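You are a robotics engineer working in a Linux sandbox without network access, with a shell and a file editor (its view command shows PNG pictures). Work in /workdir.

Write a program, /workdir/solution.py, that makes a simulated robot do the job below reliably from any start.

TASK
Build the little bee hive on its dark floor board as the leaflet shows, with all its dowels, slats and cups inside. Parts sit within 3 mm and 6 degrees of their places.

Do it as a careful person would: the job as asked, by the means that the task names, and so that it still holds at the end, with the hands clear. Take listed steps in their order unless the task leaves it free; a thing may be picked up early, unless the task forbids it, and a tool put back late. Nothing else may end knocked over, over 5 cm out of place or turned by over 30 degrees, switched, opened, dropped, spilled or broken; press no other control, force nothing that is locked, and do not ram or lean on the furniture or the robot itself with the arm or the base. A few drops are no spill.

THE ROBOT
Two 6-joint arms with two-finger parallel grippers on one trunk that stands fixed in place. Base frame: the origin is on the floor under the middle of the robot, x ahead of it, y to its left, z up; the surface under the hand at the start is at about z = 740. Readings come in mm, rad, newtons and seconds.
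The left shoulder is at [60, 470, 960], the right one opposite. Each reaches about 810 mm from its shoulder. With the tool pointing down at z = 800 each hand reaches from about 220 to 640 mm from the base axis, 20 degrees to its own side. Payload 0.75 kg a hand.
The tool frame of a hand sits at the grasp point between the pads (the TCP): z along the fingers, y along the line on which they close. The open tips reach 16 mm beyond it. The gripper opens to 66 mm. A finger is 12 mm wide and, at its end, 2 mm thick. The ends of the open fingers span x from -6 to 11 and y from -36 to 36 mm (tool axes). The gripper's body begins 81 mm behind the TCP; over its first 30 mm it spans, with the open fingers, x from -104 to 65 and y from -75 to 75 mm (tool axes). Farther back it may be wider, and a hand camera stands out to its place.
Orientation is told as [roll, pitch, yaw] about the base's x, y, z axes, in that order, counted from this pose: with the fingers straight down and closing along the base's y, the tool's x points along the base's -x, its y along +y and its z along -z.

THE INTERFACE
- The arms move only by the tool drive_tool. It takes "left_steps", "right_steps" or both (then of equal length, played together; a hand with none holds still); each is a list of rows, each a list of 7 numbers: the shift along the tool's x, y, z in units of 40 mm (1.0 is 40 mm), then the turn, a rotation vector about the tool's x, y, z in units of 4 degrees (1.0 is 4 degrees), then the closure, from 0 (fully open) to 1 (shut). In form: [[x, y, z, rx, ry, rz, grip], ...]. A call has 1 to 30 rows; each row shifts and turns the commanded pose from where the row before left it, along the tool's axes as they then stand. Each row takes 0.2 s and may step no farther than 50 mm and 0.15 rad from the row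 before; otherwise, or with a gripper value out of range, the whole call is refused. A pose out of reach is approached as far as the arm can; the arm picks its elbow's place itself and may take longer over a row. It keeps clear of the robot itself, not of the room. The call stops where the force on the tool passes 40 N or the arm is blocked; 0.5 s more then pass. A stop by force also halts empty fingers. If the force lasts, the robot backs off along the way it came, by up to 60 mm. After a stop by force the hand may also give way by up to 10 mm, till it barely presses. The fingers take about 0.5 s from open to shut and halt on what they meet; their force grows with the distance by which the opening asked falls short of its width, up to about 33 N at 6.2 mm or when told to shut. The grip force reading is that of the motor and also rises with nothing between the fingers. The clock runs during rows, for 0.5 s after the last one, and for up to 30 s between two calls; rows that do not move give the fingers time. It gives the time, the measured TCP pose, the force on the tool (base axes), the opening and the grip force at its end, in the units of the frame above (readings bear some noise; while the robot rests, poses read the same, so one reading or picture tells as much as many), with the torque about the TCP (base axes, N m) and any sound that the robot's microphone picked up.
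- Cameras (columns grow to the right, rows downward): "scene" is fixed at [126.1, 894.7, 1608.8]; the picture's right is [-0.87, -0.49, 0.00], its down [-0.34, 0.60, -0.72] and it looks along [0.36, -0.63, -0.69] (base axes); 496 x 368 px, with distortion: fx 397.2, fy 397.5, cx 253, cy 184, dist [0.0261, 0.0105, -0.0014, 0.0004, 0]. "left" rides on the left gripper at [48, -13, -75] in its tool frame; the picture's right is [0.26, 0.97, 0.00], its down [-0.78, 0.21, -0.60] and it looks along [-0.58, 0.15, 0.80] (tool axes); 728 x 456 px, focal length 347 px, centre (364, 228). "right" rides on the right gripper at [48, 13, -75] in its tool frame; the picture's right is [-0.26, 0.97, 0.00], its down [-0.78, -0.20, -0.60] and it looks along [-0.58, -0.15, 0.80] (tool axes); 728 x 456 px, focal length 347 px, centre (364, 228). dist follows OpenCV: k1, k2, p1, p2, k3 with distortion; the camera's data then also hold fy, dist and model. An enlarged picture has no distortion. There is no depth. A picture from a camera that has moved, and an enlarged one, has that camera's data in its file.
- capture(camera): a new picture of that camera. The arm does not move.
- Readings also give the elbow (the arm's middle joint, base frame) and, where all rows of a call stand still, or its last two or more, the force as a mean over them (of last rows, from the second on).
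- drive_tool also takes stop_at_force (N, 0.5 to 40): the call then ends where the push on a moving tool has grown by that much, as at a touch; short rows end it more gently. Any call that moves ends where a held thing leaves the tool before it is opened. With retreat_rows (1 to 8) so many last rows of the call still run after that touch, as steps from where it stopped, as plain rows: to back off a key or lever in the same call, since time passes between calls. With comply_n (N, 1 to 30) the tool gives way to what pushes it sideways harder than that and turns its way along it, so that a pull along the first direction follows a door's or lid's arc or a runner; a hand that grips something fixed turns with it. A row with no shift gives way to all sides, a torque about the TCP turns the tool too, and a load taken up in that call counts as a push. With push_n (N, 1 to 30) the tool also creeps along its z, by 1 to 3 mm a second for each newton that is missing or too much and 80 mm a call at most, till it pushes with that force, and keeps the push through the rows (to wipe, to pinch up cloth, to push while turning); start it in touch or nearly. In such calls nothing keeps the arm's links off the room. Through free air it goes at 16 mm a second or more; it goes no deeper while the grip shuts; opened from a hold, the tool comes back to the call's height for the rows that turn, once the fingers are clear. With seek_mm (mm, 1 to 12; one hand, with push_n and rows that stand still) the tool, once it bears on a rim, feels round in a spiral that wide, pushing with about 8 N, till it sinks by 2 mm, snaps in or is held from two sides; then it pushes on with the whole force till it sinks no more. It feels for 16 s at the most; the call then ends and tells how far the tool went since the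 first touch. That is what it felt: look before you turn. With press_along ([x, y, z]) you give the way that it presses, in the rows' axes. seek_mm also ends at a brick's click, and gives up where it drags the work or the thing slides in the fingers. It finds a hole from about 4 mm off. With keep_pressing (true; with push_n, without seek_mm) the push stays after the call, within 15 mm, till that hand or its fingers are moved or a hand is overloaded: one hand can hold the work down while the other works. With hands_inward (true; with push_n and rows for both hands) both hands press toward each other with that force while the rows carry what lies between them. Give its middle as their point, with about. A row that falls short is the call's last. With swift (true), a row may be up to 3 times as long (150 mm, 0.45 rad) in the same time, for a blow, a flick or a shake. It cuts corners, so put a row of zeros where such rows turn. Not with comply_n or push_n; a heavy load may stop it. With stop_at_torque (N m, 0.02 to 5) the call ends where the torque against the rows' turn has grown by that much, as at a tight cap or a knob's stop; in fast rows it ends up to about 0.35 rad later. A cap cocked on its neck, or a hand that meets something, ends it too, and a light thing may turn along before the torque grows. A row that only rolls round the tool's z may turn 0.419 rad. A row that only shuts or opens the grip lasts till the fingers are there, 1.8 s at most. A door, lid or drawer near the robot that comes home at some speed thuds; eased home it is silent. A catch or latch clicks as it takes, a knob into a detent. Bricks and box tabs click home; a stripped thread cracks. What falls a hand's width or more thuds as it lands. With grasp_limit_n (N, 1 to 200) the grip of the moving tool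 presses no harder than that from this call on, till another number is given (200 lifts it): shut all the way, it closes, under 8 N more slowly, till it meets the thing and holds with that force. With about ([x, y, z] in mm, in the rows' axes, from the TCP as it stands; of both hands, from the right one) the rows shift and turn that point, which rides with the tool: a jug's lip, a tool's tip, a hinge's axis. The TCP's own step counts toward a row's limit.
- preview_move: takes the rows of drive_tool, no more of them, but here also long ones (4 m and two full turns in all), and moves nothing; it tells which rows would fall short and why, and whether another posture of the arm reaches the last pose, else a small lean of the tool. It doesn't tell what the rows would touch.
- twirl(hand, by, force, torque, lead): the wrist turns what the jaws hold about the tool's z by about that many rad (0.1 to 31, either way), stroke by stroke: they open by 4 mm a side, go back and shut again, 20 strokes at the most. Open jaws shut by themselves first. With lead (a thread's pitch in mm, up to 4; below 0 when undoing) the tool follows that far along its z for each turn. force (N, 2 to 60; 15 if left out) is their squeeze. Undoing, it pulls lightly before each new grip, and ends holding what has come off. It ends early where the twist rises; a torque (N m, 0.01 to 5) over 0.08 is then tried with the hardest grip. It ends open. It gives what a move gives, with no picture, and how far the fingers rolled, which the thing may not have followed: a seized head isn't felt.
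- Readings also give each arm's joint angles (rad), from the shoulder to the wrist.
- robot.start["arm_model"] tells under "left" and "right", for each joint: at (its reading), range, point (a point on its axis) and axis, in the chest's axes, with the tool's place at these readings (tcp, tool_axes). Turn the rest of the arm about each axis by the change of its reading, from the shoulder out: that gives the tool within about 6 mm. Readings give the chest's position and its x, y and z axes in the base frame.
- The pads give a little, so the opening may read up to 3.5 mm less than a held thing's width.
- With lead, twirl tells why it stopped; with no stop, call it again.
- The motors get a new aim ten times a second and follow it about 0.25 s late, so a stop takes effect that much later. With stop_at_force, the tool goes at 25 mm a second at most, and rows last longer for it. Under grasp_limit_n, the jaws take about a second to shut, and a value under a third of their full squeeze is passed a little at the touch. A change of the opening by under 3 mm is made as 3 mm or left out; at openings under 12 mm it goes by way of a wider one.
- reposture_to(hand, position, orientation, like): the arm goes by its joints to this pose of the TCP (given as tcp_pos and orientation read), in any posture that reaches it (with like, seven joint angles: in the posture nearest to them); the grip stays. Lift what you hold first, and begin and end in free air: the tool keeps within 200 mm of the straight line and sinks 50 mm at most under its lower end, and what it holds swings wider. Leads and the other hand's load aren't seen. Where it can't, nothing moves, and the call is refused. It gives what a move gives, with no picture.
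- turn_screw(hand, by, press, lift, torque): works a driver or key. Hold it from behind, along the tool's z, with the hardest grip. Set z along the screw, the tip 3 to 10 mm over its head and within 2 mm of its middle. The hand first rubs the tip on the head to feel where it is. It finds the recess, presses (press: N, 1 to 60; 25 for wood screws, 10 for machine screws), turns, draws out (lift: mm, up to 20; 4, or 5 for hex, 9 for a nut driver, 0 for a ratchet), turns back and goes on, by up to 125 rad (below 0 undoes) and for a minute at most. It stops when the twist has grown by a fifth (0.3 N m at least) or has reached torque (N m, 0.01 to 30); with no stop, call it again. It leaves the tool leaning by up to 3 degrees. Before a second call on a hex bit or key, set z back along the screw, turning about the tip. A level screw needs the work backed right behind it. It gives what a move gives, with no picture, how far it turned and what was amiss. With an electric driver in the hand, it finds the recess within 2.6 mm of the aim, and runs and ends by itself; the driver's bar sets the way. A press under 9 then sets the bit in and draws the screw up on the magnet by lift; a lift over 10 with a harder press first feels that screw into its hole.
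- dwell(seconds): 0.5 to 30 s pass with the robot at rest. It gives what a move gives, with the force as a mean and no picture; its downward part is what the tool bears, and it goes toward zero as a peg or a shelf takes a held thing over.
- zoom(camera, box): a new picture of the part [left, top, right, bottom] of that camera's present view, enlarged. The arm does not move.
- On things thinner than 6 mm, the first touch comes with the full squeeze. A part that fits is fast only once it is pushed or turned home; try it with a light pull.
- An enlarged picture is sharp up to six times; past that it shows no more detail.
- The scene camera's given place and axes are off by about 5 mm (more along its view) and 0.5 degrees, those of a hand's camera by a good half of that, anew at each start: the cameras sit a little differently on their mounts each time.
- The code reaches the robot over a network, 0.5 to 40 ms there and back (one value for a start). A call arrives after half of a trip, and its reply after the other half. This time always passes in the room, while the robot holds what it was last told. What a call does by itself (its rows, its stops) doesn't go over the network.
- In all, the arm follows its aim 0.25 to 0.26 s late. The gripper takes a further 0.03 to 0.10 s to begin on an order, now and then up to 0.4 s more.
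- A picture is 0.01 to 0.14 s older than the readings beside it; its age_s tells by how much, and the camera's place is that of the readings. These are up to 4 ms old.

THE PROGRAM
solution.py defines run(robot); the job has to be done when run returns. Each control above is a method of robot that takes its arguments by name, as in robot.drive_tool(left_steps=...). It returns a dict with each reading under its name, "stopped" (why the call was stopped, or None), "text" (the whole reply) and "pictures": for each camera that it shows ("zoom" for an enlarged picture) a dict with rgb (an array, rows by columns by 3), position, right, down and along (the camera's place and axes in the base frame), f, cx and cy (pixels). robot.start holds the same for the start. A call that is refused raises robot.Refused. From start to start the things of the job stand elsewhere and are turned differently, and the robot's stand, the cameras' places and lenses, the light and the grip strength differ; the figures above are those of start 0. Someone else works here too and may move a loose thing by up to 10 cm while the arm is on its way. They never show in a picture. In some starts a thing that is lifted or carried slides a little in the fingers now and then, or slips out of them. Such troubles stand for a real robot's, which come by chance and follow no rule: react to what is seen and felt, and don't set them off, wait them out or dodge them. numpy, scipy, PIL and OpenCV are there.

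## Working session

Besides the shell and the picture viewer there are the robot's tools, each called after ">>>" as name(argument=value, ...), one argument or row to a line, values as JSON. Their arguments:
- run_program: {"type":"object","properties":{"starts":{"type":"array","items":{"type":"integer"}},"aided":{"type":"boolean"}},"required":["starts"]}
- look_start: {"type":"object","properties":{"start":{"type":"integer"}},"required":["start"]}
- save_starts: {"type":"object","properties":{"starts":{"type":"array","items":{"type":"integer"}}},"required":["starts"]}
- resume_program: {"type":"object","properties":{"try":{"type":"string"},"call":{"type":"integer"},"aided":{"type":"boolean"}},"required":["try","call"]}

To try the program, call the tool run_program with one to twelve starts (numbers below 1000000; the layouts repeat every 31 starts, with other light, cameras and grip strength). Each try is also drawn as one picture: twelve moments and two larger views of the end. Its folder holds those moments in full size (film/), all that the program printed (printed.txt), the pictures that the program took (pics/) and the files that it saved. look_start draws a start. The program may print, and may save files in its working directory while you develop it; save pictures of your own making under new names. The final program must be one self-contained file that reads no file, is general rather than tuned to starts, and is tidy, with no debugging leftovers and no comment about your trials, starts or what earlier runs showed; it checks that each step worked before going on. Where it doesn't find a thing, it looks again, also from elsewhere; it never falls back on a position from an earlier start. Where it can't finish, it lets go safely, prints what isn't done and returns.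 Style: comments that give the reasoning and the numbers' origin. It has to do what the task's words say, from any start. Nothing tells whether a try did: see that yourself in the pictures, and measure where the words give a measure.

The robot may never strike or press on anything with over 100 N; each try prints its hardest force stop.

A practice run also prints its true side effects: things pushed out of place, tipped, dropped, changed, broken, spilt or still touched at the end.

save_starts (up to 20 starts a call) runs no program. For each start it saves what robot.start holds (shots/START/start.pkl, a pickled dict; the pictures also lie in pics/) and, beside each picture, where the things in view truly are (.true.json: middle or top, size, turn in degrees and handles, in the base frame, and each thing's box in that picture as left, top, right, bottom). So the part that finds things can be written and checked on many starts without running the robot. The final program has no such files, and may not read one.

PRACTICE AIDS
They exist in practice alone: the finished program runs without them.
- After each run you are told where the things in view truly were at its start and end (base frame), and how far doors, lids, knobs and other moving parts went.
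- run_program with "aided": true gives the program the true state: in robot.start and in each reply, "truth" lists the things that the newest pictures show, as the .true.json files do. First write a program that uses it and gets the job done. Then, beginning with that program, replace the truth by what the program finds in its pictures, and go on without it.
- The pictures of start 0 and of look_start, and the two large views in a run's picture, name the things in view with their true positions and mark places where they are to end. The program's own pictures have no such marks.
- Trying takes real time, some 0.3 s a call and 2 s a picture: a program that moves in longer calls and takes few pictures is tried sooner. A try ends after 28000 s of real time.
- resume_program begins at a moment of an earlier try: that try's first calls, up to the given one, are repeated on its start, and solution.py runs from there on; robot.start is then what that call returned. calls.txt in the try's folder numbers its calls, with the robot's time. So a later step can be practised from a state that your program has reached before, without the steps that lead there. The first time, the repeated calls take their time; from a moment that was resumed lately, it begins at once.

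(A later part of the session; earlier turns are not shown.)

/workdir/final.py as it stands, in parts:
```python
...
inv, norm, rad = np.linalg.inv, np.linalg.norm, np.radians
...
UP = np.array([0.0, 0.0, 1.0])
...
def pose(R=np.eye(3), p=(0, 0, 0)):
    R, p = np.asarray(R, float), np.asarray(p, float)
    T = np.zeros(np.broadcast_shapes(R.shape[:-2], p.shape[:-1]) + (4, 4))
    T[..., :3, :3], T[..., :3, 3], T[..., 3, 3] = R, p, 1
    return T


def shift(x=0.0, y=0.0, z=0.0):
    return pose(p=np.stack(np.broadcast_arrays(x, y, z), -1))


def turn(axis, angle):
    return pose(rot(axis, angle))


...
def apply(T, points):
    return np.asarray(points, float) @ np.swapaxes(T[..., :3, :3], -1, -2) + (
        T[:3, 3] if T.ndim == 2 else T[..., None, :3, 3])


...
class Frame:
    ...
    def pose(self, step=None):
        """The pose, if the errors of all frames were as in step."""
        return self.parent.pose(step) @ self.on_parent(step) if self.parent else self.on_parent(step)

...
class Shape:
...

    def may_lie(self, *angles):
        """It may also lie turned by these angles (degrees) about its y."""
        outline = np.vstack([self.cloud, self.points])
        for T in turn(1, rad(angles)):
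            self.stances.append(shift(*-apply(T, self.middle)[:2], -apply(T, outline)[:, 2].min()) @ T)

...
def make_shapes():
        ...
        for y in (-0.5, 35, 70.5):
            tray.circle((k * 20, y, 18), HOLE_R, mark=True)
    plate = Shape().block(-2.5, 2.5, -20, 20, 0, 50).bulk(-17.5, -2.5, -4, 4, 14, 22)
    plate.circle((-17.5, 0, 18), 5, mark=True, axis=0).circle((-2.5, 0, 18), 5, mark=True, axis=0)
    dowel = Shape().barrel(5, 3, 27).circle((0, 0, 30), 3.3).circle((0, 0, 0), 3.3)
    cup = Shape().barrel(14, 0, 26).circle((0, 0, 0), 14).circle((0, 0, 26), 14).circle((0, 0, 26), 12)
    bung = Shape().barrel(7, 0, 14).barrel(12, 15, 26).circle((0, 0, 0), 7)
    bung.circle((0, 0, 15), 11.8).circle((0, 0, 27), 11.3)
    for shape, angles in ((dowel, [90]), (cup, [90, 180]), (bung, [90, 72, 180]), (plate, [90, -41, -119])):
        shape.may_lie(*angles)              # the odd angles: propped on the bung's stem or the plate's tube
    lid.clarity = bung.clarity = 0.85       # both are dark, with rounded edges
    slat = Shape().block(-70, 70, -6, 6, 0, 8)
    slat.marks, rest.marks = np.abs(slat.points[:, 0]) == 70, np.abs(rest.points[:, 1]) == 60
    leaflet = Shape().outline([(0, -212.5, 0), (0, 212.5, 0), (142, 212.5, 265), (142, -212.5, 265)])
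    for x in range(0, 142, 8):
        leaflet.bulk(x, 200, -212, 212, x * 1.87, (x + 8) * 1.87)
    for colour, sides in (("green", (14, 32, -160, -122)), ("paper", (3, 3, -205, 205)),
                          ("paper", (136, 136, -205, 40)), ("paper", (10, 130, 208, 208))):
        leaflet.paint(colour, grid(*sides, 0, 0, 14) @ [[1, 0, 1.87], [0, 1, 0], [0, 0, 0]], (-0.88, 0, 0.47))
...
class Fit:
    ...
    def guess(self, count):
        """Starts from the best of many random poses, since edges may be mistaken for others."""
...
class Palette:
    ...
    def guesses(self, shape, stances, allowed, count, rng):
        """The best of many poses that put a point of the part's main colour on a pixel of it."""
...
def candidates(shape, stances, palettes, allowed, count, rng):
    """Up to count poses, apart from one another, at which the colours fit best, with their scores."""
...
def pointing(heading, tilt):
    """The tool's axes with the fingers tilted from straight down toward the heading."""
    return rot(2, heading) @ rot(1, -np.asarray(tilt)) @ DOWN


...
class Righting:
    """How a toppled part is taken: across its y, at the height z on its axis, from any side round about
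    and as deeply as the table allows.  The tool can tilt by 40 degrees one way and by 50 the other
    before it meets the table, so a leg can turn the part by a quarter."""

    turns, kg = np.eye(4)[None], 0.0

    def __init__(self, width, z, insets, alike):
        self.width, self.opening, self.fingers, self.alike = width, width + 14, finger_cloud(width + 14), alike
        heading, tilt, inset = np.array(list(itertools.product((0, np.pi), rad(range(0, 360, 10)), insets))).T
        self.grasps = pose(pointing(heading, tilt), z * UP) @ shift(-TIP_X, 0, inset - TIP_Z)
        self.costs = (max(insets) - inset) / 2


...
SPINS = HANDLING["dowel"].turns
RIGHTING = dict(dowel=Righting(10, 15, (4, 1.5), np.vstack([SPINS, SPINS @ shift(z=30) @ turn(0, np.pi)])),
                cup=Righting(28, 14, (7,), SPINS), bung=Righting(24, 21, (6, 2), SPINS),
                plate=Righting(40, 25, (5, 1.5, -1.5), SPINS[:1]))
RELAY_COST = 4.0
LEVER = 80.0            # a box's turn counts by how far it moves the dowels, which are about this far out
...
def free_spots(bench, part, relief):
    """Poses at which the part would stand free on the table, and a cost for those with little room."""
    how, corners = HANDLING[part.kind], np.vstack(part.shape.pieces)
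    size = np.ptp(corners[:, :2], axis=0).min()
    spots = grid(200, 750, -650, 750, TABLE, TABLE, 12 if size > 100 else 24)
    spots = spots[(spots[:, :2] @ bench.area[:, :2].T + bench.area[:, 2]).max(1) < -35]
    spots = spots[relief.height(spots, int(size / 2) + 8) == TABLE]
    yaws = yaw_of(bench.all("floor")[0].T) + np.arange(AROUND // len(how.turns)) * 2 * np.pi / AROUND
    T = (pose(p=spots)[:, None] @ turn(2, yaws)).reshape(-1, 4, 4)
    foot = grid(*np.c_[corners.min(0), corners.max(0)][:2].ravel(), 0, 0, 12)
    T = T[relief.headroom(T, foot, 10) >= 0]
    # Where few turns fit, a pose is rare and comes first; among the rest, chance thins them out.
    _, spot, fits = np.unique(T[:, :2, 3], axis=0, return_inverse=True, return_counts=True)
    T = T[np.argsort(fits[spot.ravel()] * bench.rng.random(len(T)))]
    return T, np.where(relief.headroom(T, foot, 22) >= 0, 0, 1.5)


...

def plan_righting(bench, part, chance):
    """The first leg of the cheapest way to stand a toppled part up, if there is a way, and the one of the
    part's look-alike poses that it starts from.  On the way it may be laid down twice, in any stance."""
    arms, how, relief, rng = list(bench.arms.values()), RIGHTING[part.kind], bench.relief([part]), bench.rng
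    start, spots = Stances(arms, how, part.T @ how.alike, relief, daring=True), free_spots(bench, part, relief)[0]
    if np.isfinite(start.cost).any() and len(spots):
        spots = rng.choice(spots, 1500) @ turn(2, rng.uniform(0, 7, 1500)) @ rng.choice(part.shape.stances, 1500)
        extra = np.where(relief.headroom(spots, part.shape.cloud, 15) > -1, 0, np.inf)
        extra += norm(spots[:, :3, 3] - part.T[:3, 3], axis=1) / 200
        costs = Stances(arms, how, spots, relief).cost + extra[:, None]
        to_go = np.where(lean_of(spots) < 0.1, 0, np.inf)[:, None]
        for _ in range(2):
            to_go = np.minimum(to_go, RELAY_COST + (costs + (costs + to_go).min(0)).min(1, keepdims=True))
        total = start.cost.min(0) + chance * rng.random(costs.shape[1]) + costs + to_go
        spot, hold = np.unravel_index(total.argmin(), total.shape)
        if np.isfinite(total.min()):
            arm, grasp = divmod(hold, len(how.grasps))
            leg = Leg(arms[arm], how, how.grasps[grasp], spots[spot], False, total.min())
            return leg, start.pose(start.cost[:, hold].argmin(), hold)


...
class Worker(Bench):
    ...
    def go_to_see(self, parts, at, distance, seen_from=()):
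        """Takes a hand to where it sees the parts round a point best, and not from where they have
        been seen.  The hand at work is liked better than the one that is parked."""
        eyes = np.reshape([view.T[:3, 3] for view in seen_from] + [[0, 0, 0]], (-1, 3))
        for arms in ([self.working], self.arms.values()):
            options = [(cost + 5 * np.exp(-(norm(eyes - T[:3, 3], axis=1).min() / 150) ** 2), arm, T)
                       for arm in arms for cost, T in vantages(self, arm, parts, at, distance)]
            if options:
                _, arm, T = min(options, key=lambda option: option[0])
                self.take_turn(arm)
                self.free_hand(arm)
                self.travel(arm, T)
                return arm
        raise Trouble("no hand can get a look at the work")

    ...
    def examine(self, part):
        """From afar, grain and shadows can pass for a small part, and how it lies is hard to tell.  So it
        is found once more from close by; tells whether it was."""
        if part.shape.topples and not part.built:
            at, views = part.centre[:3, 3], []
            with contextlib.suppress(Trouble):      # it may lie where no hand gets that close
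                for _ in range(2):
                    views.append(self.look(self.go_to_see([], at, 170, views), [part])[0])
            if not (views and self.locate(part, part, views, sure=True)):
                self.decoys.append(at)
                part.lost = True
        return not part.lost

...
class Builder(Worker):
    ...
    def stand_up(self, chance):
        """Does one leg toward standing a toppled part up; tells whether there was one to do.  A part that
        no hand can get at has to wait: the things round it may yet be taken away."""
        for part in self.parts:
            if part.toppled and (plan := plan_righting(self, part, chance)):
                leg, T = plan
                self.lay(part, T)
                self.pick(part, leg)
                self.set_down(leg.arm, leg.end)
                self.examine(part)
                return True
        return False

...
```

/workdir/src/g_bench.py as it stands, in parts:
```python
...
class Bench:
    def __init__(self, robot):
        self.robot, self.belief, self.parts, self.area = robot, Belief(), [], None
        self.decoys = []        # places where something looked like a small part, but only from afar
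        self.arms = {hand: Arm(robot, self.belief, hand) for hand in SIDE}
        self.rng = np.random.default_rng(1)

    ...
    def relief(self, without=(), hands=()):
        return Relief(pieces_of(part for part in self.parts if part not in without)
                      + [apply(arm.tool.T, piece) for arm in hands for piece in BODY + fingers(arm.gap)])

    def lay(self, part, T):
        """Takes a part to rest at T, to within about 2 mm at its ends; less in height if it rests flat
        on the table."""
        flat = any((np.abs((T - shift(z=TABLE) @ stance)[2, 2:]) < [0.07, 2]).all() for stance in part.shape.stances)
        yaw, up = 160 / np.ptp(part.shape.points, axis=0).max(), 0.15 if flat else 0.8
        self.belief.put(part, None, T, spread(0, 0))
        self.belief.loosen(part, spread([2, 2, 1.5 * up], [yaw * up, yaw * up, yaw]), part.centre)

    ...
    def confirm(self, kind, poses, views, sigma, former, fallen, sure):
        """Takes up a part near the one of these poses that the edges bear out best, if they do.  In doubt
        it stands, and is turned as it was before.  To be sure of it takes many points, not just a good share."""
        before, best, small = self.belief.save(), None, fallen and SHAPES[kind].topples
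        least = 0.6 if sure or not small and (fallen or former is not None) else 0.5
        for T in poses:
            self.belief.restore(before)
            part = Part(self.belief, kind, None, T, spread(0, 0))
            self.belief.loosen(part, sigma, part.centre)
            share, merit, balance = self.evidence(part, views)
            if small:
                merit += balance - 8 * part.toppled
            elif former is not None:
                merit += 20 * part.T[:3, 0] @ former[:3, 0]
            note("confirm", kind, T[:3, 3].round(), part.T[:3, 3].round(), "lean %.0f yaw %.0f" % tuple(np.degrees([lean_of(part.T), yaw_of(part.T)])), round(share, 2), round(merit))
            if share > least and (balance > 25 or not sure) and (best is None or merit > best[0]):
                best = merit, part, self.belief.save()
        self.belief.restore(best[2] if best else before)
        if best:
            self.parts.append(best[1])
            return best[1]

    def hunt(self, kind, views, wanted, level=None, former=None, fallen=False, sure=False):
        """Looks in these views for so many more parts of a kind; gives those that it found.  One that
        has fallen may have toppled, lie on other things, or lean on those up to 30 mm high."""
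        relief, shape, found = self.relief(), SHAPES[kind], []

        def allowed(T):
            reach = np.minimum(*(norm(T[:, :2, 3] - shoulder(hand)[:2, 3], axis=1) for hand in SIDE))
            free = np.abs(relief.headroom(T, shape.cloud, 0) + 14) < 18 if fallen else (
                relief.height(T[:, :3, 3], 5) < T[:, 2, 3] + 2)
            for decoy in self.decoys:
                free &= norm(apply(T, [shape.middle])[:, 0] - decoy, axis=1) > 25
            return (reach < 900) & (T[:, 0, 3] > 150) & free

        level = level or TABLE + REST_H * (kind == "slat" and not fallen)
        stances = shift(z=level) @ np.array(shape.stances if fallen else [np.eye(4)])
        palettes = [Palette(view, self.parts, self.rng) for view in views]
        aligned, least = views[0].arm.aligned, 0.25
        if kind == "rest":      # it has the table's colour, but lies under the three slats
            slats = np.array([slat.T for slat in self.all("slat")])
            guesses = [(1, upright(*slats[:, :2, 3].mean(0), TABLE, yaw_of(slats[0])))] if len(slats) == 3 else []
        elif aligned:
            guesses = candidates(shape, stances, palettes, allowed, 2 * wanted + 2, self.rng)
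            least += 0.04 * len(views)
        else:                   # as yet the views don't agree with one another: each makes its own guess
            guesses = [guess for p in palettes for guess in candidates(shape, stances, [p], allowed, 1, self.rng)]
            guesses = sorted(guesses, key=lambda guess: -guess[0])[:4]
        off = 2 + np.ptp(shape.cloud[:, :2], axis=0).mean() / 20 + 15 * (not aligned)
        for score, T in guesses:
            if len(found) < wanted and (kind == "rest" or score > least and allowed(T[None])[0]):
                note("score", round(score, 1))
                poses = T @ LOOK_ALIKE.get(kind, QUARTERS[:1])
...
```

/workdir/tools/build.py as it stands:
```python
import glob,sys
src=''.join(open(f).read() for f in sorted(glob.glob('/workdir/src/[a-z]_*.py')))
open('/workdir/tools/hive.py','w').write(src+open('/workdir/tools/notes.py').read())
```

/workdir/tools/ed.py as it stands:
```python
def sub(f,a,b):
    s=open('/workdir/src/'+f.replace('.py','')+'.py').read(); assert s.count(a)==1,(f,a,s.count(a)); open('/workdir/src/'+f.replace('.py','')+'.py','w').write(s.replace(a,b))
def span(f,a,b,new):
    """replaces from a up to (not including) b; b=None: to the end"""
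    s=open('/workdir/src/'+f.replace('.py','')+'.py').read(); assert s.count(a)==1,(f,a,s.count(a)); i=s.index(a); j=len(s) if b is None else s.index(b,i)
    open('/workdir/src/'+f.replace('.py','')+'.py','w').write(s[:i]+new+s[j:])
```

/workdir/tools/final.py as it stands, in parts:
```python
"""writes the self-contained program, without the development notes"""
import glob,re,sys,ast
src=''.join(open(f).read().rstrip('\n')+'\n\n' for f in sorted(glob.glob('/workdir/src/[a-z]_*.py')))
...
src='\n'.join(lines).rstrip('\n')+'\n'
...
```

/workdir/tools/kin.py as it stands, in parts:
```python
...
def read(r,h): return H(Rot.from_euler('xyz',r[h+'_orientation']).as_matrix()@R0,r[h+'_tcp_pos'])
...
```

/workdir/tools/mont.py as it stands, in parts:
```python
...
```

```bash
cd /workdir && cat > /tmp/fp.py <<'E'
import sys,re
for s in sys.argv[2:]:
    L=open('/workdir/runs/%s_start%s/log.txt'%(sys.argv[1],s)).read().split('\n'); best=None; sc=None; n=0; out=[]
    for l in L:
        w=l.split()
        if len(w)<2: continue
        if w[1]=='score':
            if best: out.append('%s:%.2f/%d'%(sc,best[1],best[0]))
            sc=w[2]; best=None
        elif w[1]=='confirm':
            if best is None or float(w[-1])>best[0]: best=(float(w[-1]),float(w[-2]))
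        else:
            if best: out.append('%s:%.2f/%d'%(sc,best[1],best[0])); best=None
            if out and int(w[0])>75: print(s,w[0],re.sub(r'FOUND (\w+) \[.*?\]',r'\1',' '.join(w[1:])) if w[1]=='FOUND' else 'none',' '.join(out[-5:]))
            out=[]
E
python3 /tmp/fp.py 038 0 3 7 9 | cut -c1-150
```

```text
0 122 none 2.2:0.77/0
0 146 dowel [325.7 -30.9 748.9] lean 102.0 0.7:0.73/14
0 152 dowel [322.3 -61.8 747.5] lean 98.6 1.3:0.80/39
0 177 cup [ 333.3 -267.8 740.0] lean 0.1 1.0:0.91/78
0 183 cup [ 333.6 -268.1 740.0] lean 0.0 0.9:0.95/124
0 208 bung [412.6 604.0 746.7] lean 72.0 1.7:0.91/61
0 214 bung [412.5 602.6 746.8] lean 72.0 1.9:0.85/123
0 235 bung [439.6 607.7 740.0] lean 0.1 1.9:0.83/45
0 257 plate [278.9 555.8 740.0] lean 0.0 0.7:0.48/7 0.5:0.23/-72 0.4:0.58/4
0 263 plate [308.1 559.7 739.8] lean 1.3 1.8:0.69/67
0 287 dowel [449.7 467.7 745.0] lean 90.0 1.3:0.79/49
0 293 dowel [478.6 465.4 745.2] lean 90.0 1.5:0.80/113
0 315 dowel [390.8 568.1 745.1] lean 90.0 1.5:0.66/56
0 338 dowel [573.1 695.6 740.0] lean 0.0 1.6:0.61/18 1.1:0.99/30
0 366 dowel [347.9 94.7 745.0] lean 90.0 1.3:0.66/21
0 372 dowel [378.1 97.2 745.0] lean 90.0 1.5:0.42/-14 1.4:0.62/42
0 395 dowel [326.4 195.8 745.1] lean 90.1 1.6:0.77/102
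0 419 dowel [373.6 50.1 745.0] lean 90.1 1.8:0.62/21
0 442 dowel [331.2 292.8 745.4] lean 90.5 1.6:0.55/14 1.6:0.54/8 1.6:0.54/10 0.5:0.88/24
3 96 dowel [552.1 351.3 745.0] lean 90.0 1.5:0.93/60
3 102 dowel [521.2 349.3 745.0] lean 89.9 1.8:0.88/127
3 125 cup [ 415.5 -387.4 740.0] lean 0.0 0.7:0.77/49
3 131 cup [ 415.9 -387.4 766.1] lean 180.0 0.8:0.82/40
3 153 cup [ 549.5 -322.8 740.0] lean 0.2 1.5:0.92/125
3 159 cup [ 410.5 -399.4 754.0] lean 90.0 0.8:0.91/44
3 165 cup [ 425.7 -419.7 753.9] lean 89.6 1.6:0.94/189
3 187 cup [ 416.3 -413.4 740.0] lean 0.0 0.8:0.90/110
3 211 bung [415.1 505.3 767.0] lean 179.9 0.6:0.88/53
3 217 bung [415.5 505.5 767.0] lean 179.6 0.9:0.89/100
3 239 bung [385.1 526.9 752.1] lean 90.1 1.8:0.81/127
3 261 bung [392.0 537.1 740.0] lean 0.0 1.9:0.76/37
3 283 plate [406.2 445.6 742.5] lean 90.0 1.1:0.92/215
3 289 plate [407.1 445.3 742.4] lean 89.3 1.9:0.94/419
3 297 dowel [455.4 416.6 745.0] lean 90.0 1.3:0.72/35
3 303 dowel [455.8 418.2 746.7] lean 86.5 1.8:0.88/148
3 332 plate [390.0 439.3 742.5] lean 90.1 1.9:0.90/371
3 355 plate [458.0 571.0 766.4] lean 119.0 1.9:0.85/126
3 378 plate [448.3 555.1 741.1] lean 39.9 1.9:0.83/187
3 402 plate [441.5 564.7 740.3] lean 2.3 1.9:0.73/144
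3 425 dowel [ 460.5 -291.8 745.0] lean 90.0 1.1:0.66/21
3 431 dowel [ 459.3 -288.5 745.1] lean 90.0 1.6:0.74/88
3 454 dowel [ 537.7 -331.6 747.4] lean 84.8 1.7:0.85/27
3 479 dowel [506.5 306.7 745.0] lean 90.0 1.3:0.96/84
3 485 dowel [505.3 305.7 745.0] lean 90.1 1.6:0.89/132
3 507 dowel [483.3 599.9 745.0] lean 90.0 1.7:0.71/78
3 530 dowel [559.7 583.5 740.0] lean 0.0 1.8:0.71/34
7 94 dowel [625.3 404.2 745.0] lean 90.1 1.3:0.80/49
7 100 dowel [596.3 399.5 745.1] lean 90.0 1.8:0.85/134
7 123 dowel [400.6 502.6 745.0] lean 89.9 1.6:0.88/142
7 147 dowel [425.0 583.9 745.0] lean 90.0 1.7:0.57/12 1.1:0.97/25
7 171 cup [ 497.3 -301.8 754.0] lean 90.0 1.5:0.88/73
7 177 cup [ 474.7 -317.3 754.1] lean 89.9 1.7:0.92/143
7 216 cup [ 442.1 -330.9 754.0] lean 90.0 1.7:0.91/151
7 239 cup [ 437.9 -355.1 753.9] lean 89.7 1.7:0.93/158
7 264 none 0.8:0.54/11 0.5:0.62/4 0.4:0.61/2
7 289 bung [628.9 430.4 752.0] lean 90.0 1.1:0.95/87
7 295 bung [629.7 429.8 752.1] lean 90.0 1.6:0.85/134
7 320 bung [521.1 355.5 746.8] lean 72.0 1.9:0.88/138
7 344 bung [535.3 371.1 740.0] lean 0.0 1.9:0.73/31
7 366 plate [517.5 351.5 735.2] lean 6.6 1.5:0.70/62
7 372 plate [513.9 351.6 740.3] lean 3.7 1.9:0.94/343
7 396 dowel [416.0 489.2 740.0] lean 0.1 1.7:0.80/31
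7 402 dowel [414.2 441.7 745.0] lean 89.9 1.9:0.87/55
7 414 dowel [416.7 489.2 740.0] lean 0.0 0.8:0.81/18
7 420 dowel [415.6 489.2 740.0] lean 0.0 1.7:0.78/45
7 449 dowel [341.8 179.5 740.0] lean 0.0 1.8:0.66/26
7 473 dowel [ 452.2 -234.0 745.0] lean 90.0 1.3:0.85/65
7 479 dowel [ 452.8 -232.7 745.1] lean 90.0 1.6:0.82/120
7 501 dowel [ 371.6 -331.1 745.1] lean 90.0 1.6:0.72/81
7 524 dowel [ 390.9 -362.7 740.0] lean 0.0 1.8:0.68/29
9 94 dowel [366.7 509.6 745.0] lean 90.0 1.3:0.94/84
9 100 dowel [394.8 515.6 745.1] lean 90.0 1.6:0.89/151
9 122 dowel [361.4 479.1 745.1] lean 90.0 1.7:0.84/127
9 145 dowel [506.0 708.8 795.2] lean 66.0 1.8:0.64/23 0.9:0.87/10 0.7:0.91/8 0.6:0.96/13 1.3:0.85/43
9 153 dowel [325.8 897.8 745.0] lean 90.0 0.6:0.31/2
9 159 dowel [682.7 916.6 745.0] lean 90.0 0.4:0.52/-6
9 167 none 0.5:0.39/-19 0.4:0.38/-13 0.4:0.48/-9 0.4:0.39/-3
9 168 dowel [390.9 915.8 745.0] lean 90.0 0.6:0.37/-19 0.5:0.82/21
9 176 none 0.5:0.26/-44 0.4:0.15/-35
9 179 none 1.0:0.31/-18 0.8:0.36/-14 0.5:0.48/-12 0.5:0.16/-57
9 180 dowel [360.4 513.5 745.0] lean 90.0 1.1:0.41/-24 0.9:0.62/-2
9 186 dowel [381.8 407.0 741.4] lean 74.1 1.8:0.55/8 1.0:0.98/15 0.9:0.98/17 0.7:0.98/50
9 201 cup [ 859.6 -435.0 754.0] lean 90.0 0.6:0.51/-8
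9 207 cup [ 789.0 -534.9 754.0] lean 90.1 0.9:0.40/-42 0.7:0.60/18
9 230 bung [436.6 -61.9 746.7] lean 72.0 1.5:0.99/84
9 236 bung [436.5 -61.6 746.7] lean 71.8 1.6:0.98/132
9 260 bung [ 440.9 -149.5 740.0] lean 0.0 1.9:0.94/64
9 283 plate [433.3 343.2 766.5] lean 119.1 1.8:0.91/155
9 289 plate [433.7 342.3 766.6] lean 119.5 1.9:0.91/250
9 312 plate [309.4 222.2 740.7] lean 39.4 1.8:0.93/254
9 335 plate [294.6 204.9 740.1] lean 0.2 1.8:0.76/160
9 358 dowel [368.4 536.8 740.0] lean 0.1 1.6:0.87/66
9 364 dowel [469.3 228.2 745.0] lean 90.0 1.3:0.19/-32 1.0:0.32/-45 0.9:0.44/-20 0.7:0.66/13 1.6:0.86/60
9 370 dowel [469.0 226.3 745.0] lean 90.0 1.8:0.84/128
9 393 dowel [290.3 143.4 745.1] lean 90.0 1.7:0.80/111
9 416 dowel [368.3 108.2 740.0] lean 0.0 1.8:0.72/35
9 440 dowel [367.4 537.7 740.0] lean 0.0 1.7:0.81/47
9 446 dowel [368.0 537.1 740.0] lean 0.0 1.8:0.68/29
```

```bash
cd /workdir && cat tools/pics.py; ls runs/038_start0/see | awk -F. '$1>=138 && $1<=153'; python3 tools/pics.py 038_start0 2 0.8 139-153
```

```text
import sys,glob; sys.path.insert(0,'/workdir/tools')
from mont import *
run=sys.argv[1]; cols=int(sys.argv[2]); scale=float(sys.argv[3]); fs=[]
for a in sys.argv[4:]:
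    r,a=a.split(':') if ':' in a else (run,a)
    lo,hi=(a.split('-')+[a])[:2]
    fs+=[f for f in sorted(glob.glob('/workdir/runs/%s/see/*.jpg'%r)) if int(lo)<=int(f[-8:-4])<=int(hi)]
mont(fs,'/workdir/view/a.png',cols,scale,False); print([f[-8:-4] for f in fs])
0143.jpg
0146.jpg
0149.jpg
0152.jpg
['0143', '0146', '0149', '0152']
```

View /workdir/view/a.png

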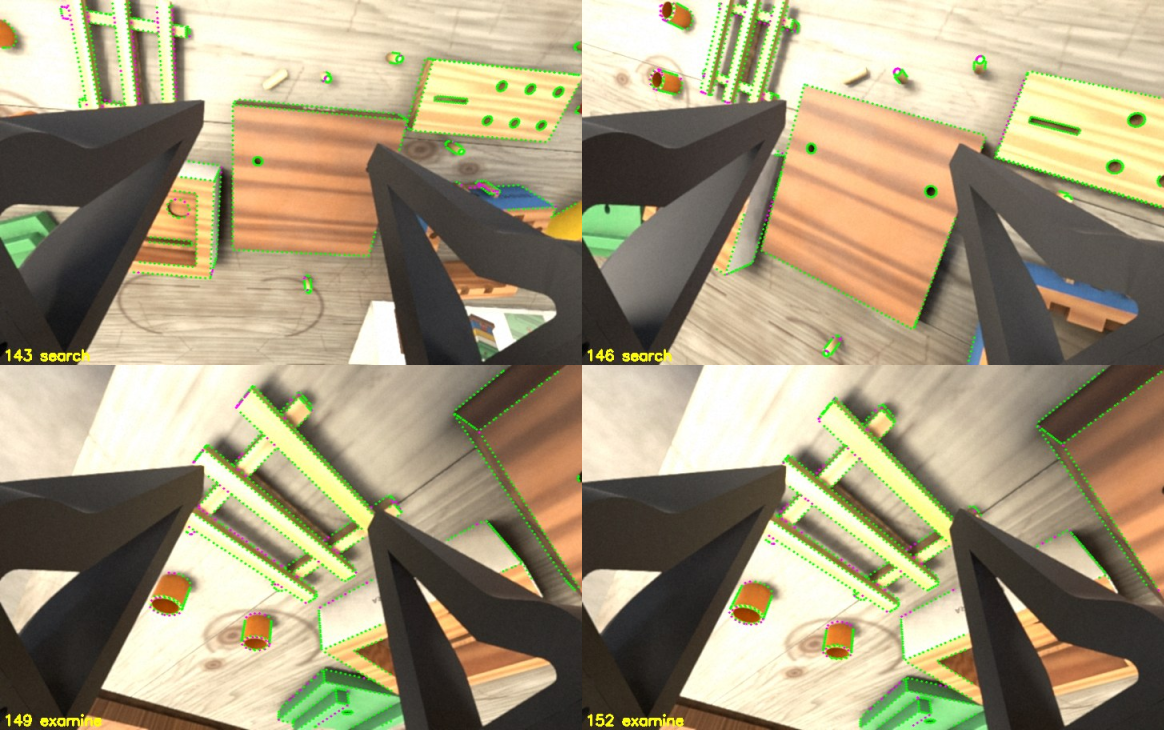

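```bash
cd /workdir && cat > /tmp/e6.py <<'E'
import sys; sys.path.insert(0,'/workdir/tools')
from ed import *
sub('c_shapes','''    def may_lie(self, *angles):
        """It may also lie turned by these angles (degrees) about its y."""''','''    def may_lie(self, axis, *angles):
        """It may also lie turned by these angles (degrees) about its x or y."""''')
sub('c_shapes','for T in turn(1, rad(angles)):','for T in turn(axis, rad(angles)):')
span('c_shapes','    for shape, angles in ((dowel','    lid.clarity','''    dowel.may_lie(1, 90)
    cup.may_lie(1, 90, 180)
    bung.may_lie(1, 90, 72, 180)            # the odd angles: propped on the bung's stem or the plate's tube
    plate.may_lie(1, 90, -41, -119)
    plate.may_lie(0, 90, -90)
''')
sub('g_bench','''        least = 0.6 if sure or not small and (fallen or former is not None) else 0.5
''','''        least = 0.6 if not small and (fallen or former is not None) else 0.5
''')
sub('g_bench','(balance > 25 or not sure)','(balance > 35 or not sure)')
sub('g_bench','''        has fallen may have toppled, lie on other things, or lean on those up to 30 mm high."""''','''        has fallen may have toppled, lie on other things, or lean on those up to 30 mm high.  It is sought
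        first near its former pose, and to be sure, only there."""''')
span('g_bench','''            for decoy in self.decoys:''','''            return (reach < 900)''','''            if self.area is not None:
                free &= self.outside(T[:, :3, 3]) < 120
            middle = apply(T, [shape.middle])[:, 0]
            for decoy in [] if sure else self.decoys:
                free &= norm(middle - decoy, axis=1) > 25
            free &= ~sure | (way(T) < 40)
''')
sub('g_bench','''        def allowed(T):
''','''        def way(T):
            return 0 if former is None else norm(((T - former) @ [*shape.middle, 1])[..., :2], axis=-1)

        def allowed(T):
''')
sub('g_bench','''            free &= ~sure | (way(T) < 40)
            return (reach < 900) & (T[:, 0, 3] > 150) & free''','''            return (reach < 900) & (T[:, 0, 3] > 150) & (sure * way(T) < 40) & free''')
sub('g_bench','''            guesses = candidates(shape, stances, palettes, allowed, 2 * wanted + 2, self.rng)
''','''            guesses = candidates(shape, stances, palettes, allowed, 2 * wanted + 2 + 2 * fallen, self.rng)
            guesses.sort(key=lambda guess: way(guess[1]) / 250 - guess[0])
''')
sub('g_bench','''    def lay(self''','''    def outside(self, points):
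        """How far points lie outside the area that is known to be table."""
        return (points[:, :2] @ self.area[:, :2].T + self.area[:, 2]).max(1)

    def lay(self''')
sub('h_plan','spots[(spots[:, :2] @ bench.area[:, :2].T + bench.area[:, 2]).max(1) < -35]','spots[bench.outside(spots) < -35]')
sub('h_plan','''taken: across its y, at the height z on its axis, from any side round about
    and as deeply''','''taken: across its y (or x), at the height z on its axis, from any side round
    about and as deeply''')
sub('h_plan','''  The tool can tilt by 40 degrees one way and by 50 the other
    before it''','''  The tool can tilt by 40 degrees one way and by 50 the
    other before it''')
sub('h_plan','def __init__(self, width, z, insets, alike):','def __init__(self, width, z, insets, alike, across=0):')
sub('h_plan','pose(pointing(heading, tilt), z * UP)','pose(pointing(heading + rad(across), tilt), z * UP)')
span('h_plan','RIGHTING = dict','RELAY_COST =','''RIGHTING = dict(dowel=[Righting(10, 15, (4, 1.5), np.vstack([SPINS, SPINS @ shift(z=30) @ turn(0, np.pi)]))],
                cup=[Righting(28, 14, (7,), SPINS)], bung=[Righting(24, 21, (6, 2), SPINS)],
                plate=[Righting(40, 25, (5, 1.5, -1.5), SPINS[:1]), Righting(5, 40, (6,), SPINS[:1], across=90)])
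''')
sub('h_plan','def plan_righting(bench, part, chance):','def plan_righting(bench, part, how, chance):')
sub('h_plan','arms, how, relief, rng = list(bench.arms.values()), RIGHTING[part.kind], bench.relief([part]), bench.rng','arms, relief, rng = list(bench.arms.values()), bench.relief([part]), bench.rng')
sub('j_job','''            if part.toppled and (plan := plan_righting(self, part, chance)):
                leg, T = plan
''','''            plans = [plan_righting(self, part, how, chance) for how in RIGHTING[part.kind]] if part.toppled else []
            if any(plans):
                leg, T = min(filter(None, plans), key=lambda plan: plan[0].cost)
''')
sub('i_skills','self.go_to_see([], at, 170, views)','self.go_to_see([part], at, 170, views)')
sub('i_skills','''            options = [(cost + 5 * np.exp(-(norm(eyes - T[:3, 3], axis=1).min() / 150) ** 2), arm, T)
                       for arm in arms for cost, T in vantages(self, arm, parts, at, distance)]''','''            options = [(cost + 5 * np.exp(-(norm(eyes - (T @ arm.camera.local)[:3, 3], axis=1).min() / 140) ** 2), arm, T)
                       for arm in arms for cost, T in vantages(self, arm, parts, at, distance)]''')
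sub('i_skills','''            options = [(cost + 5 * np.exp(-(norm(eyes - (T @ arm.camera.local)[:3, 3], axis=1).min() / 140) ** 2), arm, T)
                       for arm in arms for cost, T in vantages(self, arm, parts, at, distance)]''','''            options = [(cost + 5 * np.exp(-(norm(eyes - eye, axis=1).min() / 140) ** 2), arm, T) for arm in arms
                       for cost, T in vantages(self, arm, parts, at, distance) for eye in [(T @ arm.camera.local)[:3, 3]]]''')
E
python3 /tmp/e6.py && python3 tools/build.py && python3 tools/final.py; sed -n '/    def hunt/,/    def align/p' src/g_bench.py
```

```text
long 1778 122 for cost, T in vantages(self, arm, parts, at, distance) for 
2307 lines
    def hunt(self, kind, views, wanted, level=None, former=None, fallen=False, sure=False):
        """Looks in these views for so many more parts of a kind; gives those that it found.  One that
        has fallen may have toppled, lie on other things, or lean on those up to 30 mm high.  It is sought
        first near its former pose, and to be sure, only there."""
        relief, shape, found = self.relief(), SHAPES[kind], []

        def way(T):
            return 0 if former is None else norm(((T - former) @ [*shape.middle, 1])[..., :2], axis=-1)

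        def allowed(T):
            reach = np.minimum(*(norm(T[:, :2, 3] - shoulder(hand)[:2, 3], axis=1) for hand in SIDE))
            free = np.abs(relief.headroom(T, shape.cloud, 0) + 14) < 18 if fallen else (
                relief.height(T[:, :3, 3], 5) < T[:, 2, 3] + 2)
            if self.area is not None:
                free &= self.outside(T[:, :3, 3]) < 120
            middle = apply(T, [shape.middle])[:, 0]
            for decoy in [] if sure else self.decoys:
                free &= norm(middle - decoy, axis=1) > 25
            return (reach < 900) & (T[:, 0, 3] > 150) & (sure * way(T) < 40) & free

        level = level or TABLE + REST_H * (kind == "slat" and not fallen)
        stances = shift(z=level) @ np.array(shape.stances if fallen else [np.eye(4)])
        palettes = [Palette(view, self.parts, self.rng) for view in views]
        aligned, least = views[0].arm.aligned, 0.25
        if kind == "rest":      # it has the table's colour, but lies under the three slats
            slats = np.array([slat.T for slat in self.all("slat")])
            guesses = [(1, upright(*slats[:, :2, 3].mean(0), TABLE, yaw_of(slats[0])))] if len(slats) == 3 else []
        elif aligned:
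            guesses = candidates(shape, stances, palettes, allowed, 2 * wanted + 2 + 2 * fallen, self.rng)
            guesses.sort(key=lambda guess: way(guess[1]) / 250 - guess[0])
            least += 0.04 * len(views)
        else:                   # as yet the views don't agree with one another: each makes its own guess
            guesses = [guess for p in palettes for guess in candidates(shape, stances, [p], allowed, 1, self.rng)]
            guesses = sorted(guesses, key=lambda guess: -guess[0])[:4]
        off = 2 + np.ptp(shape.cloud[:, :2], axis=0).mean() / 20 + 15 * (not aligned)
        for score, T in guesses:
            if len(found) < wanted and (kind == "rest" or score > least and allowed(T[None])[0]):
                note("score", round(score, 1))
                poses = T @ LOOK_ALIKE.get(kind, QUARTERS[:1])
                sigma = spread([off, off, 0.1], [0.1, 0.1, 2 if kind == "rest" else 6])
                uneven = fallen and relief.height(apply(T, shape.cloud), int(off)).max() > TABLE
                if len(stances) > 1:        # colours tell where a small part is, but not how it lies
                    spots = upright(*apply(T, shape.middle)[:2], 0, rad(np.arange(0, 360, 30)))
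                    poses = [spot @ stance for stance in stances
                             for spot in (spots[:1] if shape.barrels and abs(stance[2, 2]) > 0.9 else spots)]
                    sigma = spread([5, 5, 3], 10) if uneven else spread([5, 5, 0.2], [0.3, 0.3, 10])
                elif uneven:
                    poses, sigma = relief.settle(T, shape) @ inv(T) @ poses, spread([off, off, 3], [2.5, 2.5, 6])
                if part := self.confirm(kind, poses, views, sigma, former, fallen, sure):
                    found.append(part)
                    relief = self.relief()
        return found

    def align(self, views):
```

```bash
cd /workdir && ls && wc -l src/*.py && python3 tools/final.py | head -20 && grep -n "for cost, T in vantages" -B12 -A25 src/i_skills.py | head -90
```

```text
final.py
old
pics
runs
shots
solution.py
src
start0
tools
view
   117 src/a_base.py
    90 src/b_belief.py
   283 src/c_shapes.py
   218 src/d_vision.py
    88 src/e_hunt.py
   338 src/f_arm.py
   191 src/g_bench.py
   304 src/h_plan.py
   314 src/i_skills.py
   400 src/j_job.py
  2343 total
long 1778 122 for cost, T in vantages(self, arm, parts, at, distance) for 
2307 lines
148-        """Goes straight up till what the hand holds is clear of all that is near, or it could open."""
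149-        cloud = np.vstack([hand_cloud(arm), *(finger_cloud(gap) for gap in (45, FULL_GAP) if not arm.held)])
150-        up = clear - self.relief([arm.held]).headroom(arm.tool.T[None], cloud, 5)[0]
151-        if up > 0:
152-            arm.go(shift(z=up) @ arm.tool.T, 10)
153-
154-    def go_to_see(self, parts, at, distance, seen_from=()):
155-        """Takes a hand to where it sees the parts round a point best, and not from where they have
156-        been seen.  The hand at work is liked better than the one that is parked."""
157-        eyes = np.reshape([view.T[:3, 3] for view in seen_from] + [[0, 0, 0]], (-1, 3))
158-        for arms in ([self.working], self.arms.values()):
159-            options = [(cost + 5 * np.exp(-(norm(eyes - eye, axis=1).min() / 140) ** 2), arm, T) for arm in arms
160:                       for cost, T in vantages(self, arm, parts, at, distance) for eye in [(T @ arm.camera.local)[:3, 3]]]
161-            if options:
162-                _, arm, T = min(options, key=lambda option: option[0])
163-                self.take_turn(arm)
164-                self.free_hand(arm)
165-                self.travel(arm, T)
166-                return arm
167-        raise Trouble("no hand can get a look at the work")
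168-
169-    def locate(self, part, sign, views, sure=False):
170-        """Hunts in these views for the part, which is known by sign, as if its place had been forgotten.
171-        A loose one is sought on the table and on the tops of what stands near.  Tells if it was found."""
172-        known, before, former = self.parts, self.belief.save(), sign.T
173-        self.parts = [p for p in known if p is not part and not (p.built and part.built)]
174-        near = [p for p in self.parts if p.shape.blocks.size and norm((p.T - former)[:2, 3]) < 200]
175-        levels = {TABLE} | {2 * round(apply(p.T, p.shape.pieces[0])[:, 2].max() / 2) for p in near}
176-        for z in [former[2, 3]] if part.built else sorted(levels):
177-            if found := [p.T for p in self.hunt(sign.kind, views, 1, z, former, not part.built, sure)]:
178-                break
179-        self.belief.restore(before)
180-        self.parts = known
181-        if found:
182-            self.lay(part, found[0] @ inv(former) @ part.T)
183-            part.lost = False
184-            note("FOUND", part.kind, deg6(between(former, found[0])), found[0][:3, 3], "lean %.1f" % np.degrees(lean_of(part.T)))
185-        return bool(found)
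```

```bash
cd /workdir && cat tools/drop_dev.py && cat tools/job_dev.py && cat tools/final.py
```

```text
"""practice of the recovery: lets small parts fall on purpose, then has them found and stood up"""
import sys; sys.path.insert(0,'/workdir/tools')
from dev import *
import traceback
KINDS=['dowel','cup','bung','plate','dowel','dowel']
def told(R,kind,near):
    out=[]
    for hand in ('scene',):
        r=R.capture(camera=hand)
        for t in r.get('truth') or []:
            if KIND.get(t['name'])==kind and norm(np.array(t['centre'][:2])-near[:2])<170: out.append((t['centre'],t['yaw'],t['tilt'],t['foot_top_z']))
    return out
def run(robot):
    R=setup(robot); b=hv.Builder(R); rng=np.random.default_rng(startno())
    b.survey(); hv.checkpoint_note(b,STEPS); used=[]
    for kind in KINDS:
        R.limit=hv.CALLS[0]+400
        try:
            b.persist(lambda s:True,3); loose=[p for p in b.all(kind) if not p.toppled and p not in used]
            part=loose[rng.integers(len(loose))]
            spots,tight=free_spots(b,part,b.relief([part]))
            spots=spots[(tight==0)&((spots[:,:2,3]@b.area[:,:2].T+b.area[:,2]).max(1)<-95)&(norm(spots[:,:3,3]-part.T[:3,3],axis=1)<300)]
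            leg=None
            for T in rng.permutation(spots)[:12]:
                try: leg=plan_leg(b,part,T,70,0); break
                except Trouble: pass
            if leg is None: note('NO LEG',kind); continue
            b.pick(part,leg); arm=leg.arm
            lean=twist([0,0,0,*rad(rng.normal(0,14,2)),0]); z=rng.uniform(35,70)
            for T in (shift(z=z)@leg.end@lean,shift(z=z)@leg.end):
                T=T@inv(part.local)
                if slack(arm.joints_for(T))>0: break
            b.travel(arm,T); arm.set_grip(leg.how.width+12); arm.set_grip(0)
            note('DROPPED',kind,part.T[:3,3],told(R,kind,part.T[:3,3]))
            hv.save_note(b,'dropped',part)
            b.recover(); c0=hv.CALLS[0]
            b.persist(lambda s:not b.stand_up(s),8)
            note('RESULT',kind,part in b.parts,apply(part.T,part.shape.middle),'lean %.0f'%np.degrees(lean_of(part.T)),'calls',hv.CALLS[0]-c0,told(R,kind,part.T[:3,3]))
            used.append(part)
        except Exception:
            note('EXC',traceback.format_exc())
            try: R.limit+=100; b.recover()
            except Exception: break
    b.finish()
import sys; sys.path.insert(0,'/workdir/tools')
from dev import *
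import traceback
def run(robot):
    try:
        hv.run(setup(robot))
    except Exception:
        note(traceback.format_exc())
"""writes the self-contained program, without the development notes"""
import glob,re,sys,ast
src=''.join(open(f).read().rstrip('\n')+'\n\n' for f in sorted(glob.glob('/workdir/src/[a-z]_*.py')))
lines=[l for l in src.split('\n') if not re.match(r'\s*(\w+_)?note\(',l) and not l.endswith('# dev')]
src='\n'.join(lines).rstrip('\n')+'\n'
src=re.sub(r'\n{2,}(# -{20,}\n# [^-])',r'\n\n\n\1',src)
ast.parse(src)
for k,l in enumerate(src.split('\n')):
    if len(l)>120: print('long',k+1,len(l),l.strip()[:60])
    if re.search(r'(?<![.\w])(?<!def )(\w+_)?note\(|deg6',l): print('note',k+1,l)
open(sys.argv[1] if len(sys.argv)>1 else '/workdir/final.py','w').write(src); print(src.count('\n'),'lines')
```

```bash
cd /workdir && python3 - <<'E'
import sys; sys.path.insert(0,'tools')
from ed import sub
sub('src/i_skills.py','''        for arms in ([self.working], self.arms.values()):
            options = [(cost + 5 * np.exp(-(norm(eyes - eye, axis=1).min() / 140) ** 2), arm, T) for arm in arms
                       for cost, T in vantages(self, arm, parts, at, distance) for eye in [(T @ arm.camera.local)[:3, 3]]]
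''','''
        def stale(camera):
            return 5 * np.exp(-(norm(eyes - camera[:3, 3], axis=1).min() / 140) ** 2)

        for arms in ([self.working], self.arms.values()):
            options = [(cost + stale(T @ arm.camera.local), arm, T)
                       for arm in arms for cost, T in vantages(self, arm, parts, at, distance)]
''')
E
python3 tools/build.py; python3 tools/final.py; cat tools/ed.py; cp tools/drop_dev.py solution.py
```

```text
long 1778 122 for cost, T in vantages(self, arm, parts, at, distance) for 
2307 lines
def sub(f,a,b):
    s=open('/workdir/src/'+f.replace('.py','')+'.py').read(); assert s.count(a)==1,(f,a,s.count(a)); open('/workdir/src/'+f.replace('.py','')+'.py','w').write(s.replace(a,b))
def span(f,a,b,new):
    """replaces from a up to (not including) b; b=None: to the end"""
    s=open('/workdir/src/'+f.replace('.py','')+'.py').read(); assert s.count(a)==1,(f,a,s.count(a)); i=s.index(a); j=len(s) if b is None else s.index(b,i)
    open('/workdir/src/'+f.replace('.py','')+'.py','w').write(s[:i]+new+s[j:])Traceback (most recent call last):
  File "<stdin>", line 3, in <module>
  File "/workdir/tools/ed.py", line 2, in sub
    s=open('/workdir/src/'+f.replace('.py','')+'.py').read(); assert s.count(a)==1,(f,a,s.count(a)); open('/workdir/src/'+f.replace('.py','')+'.py','w').write(s.replace(a,b))
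      ~~~~^^^^^^^^^^^^^^^^^^^^^^^^^^^^^^^^^^^^^^^^^^^
FileNotFoundError: [Errno 2] No such file or directory: '/workdir/src/src/i_skills.py'
```

```bash
cd /workdir && python3 - <<'E'
import sys; sys.path.insert(0,'tools')
from ed import sub
sub('i_skills','''        for arms in ([self.working], self.arms.values()):
            options = [(cost + 5 * np.exp(-(norm(eyes - eye, axis=1).min() / 140) ** 2), arm, T) for arm in arms
                       for cost, T in vantages(self, arm, parts, at, distance) for eye in [(T @ arm.camera.local)[:3, 3]]]
''','''
        def stale(camera):
            return 5 * np.exp(-(norm(eyes - camera[:3, 3], axis=1).min() / 140) ** 2)

        for arms in ([self.working], self.arms.values()):
            options = [(cost + stale(T @ arm.camera.local), arm, T)
                       for arm in arms for cost, T in vantages(self, arm, parts, at, distance)]
''')
E
python3 tools/build.py; python3 tools/final.py; cp tools/drop_dev.py solution.py
```

```text
2311 lines
```

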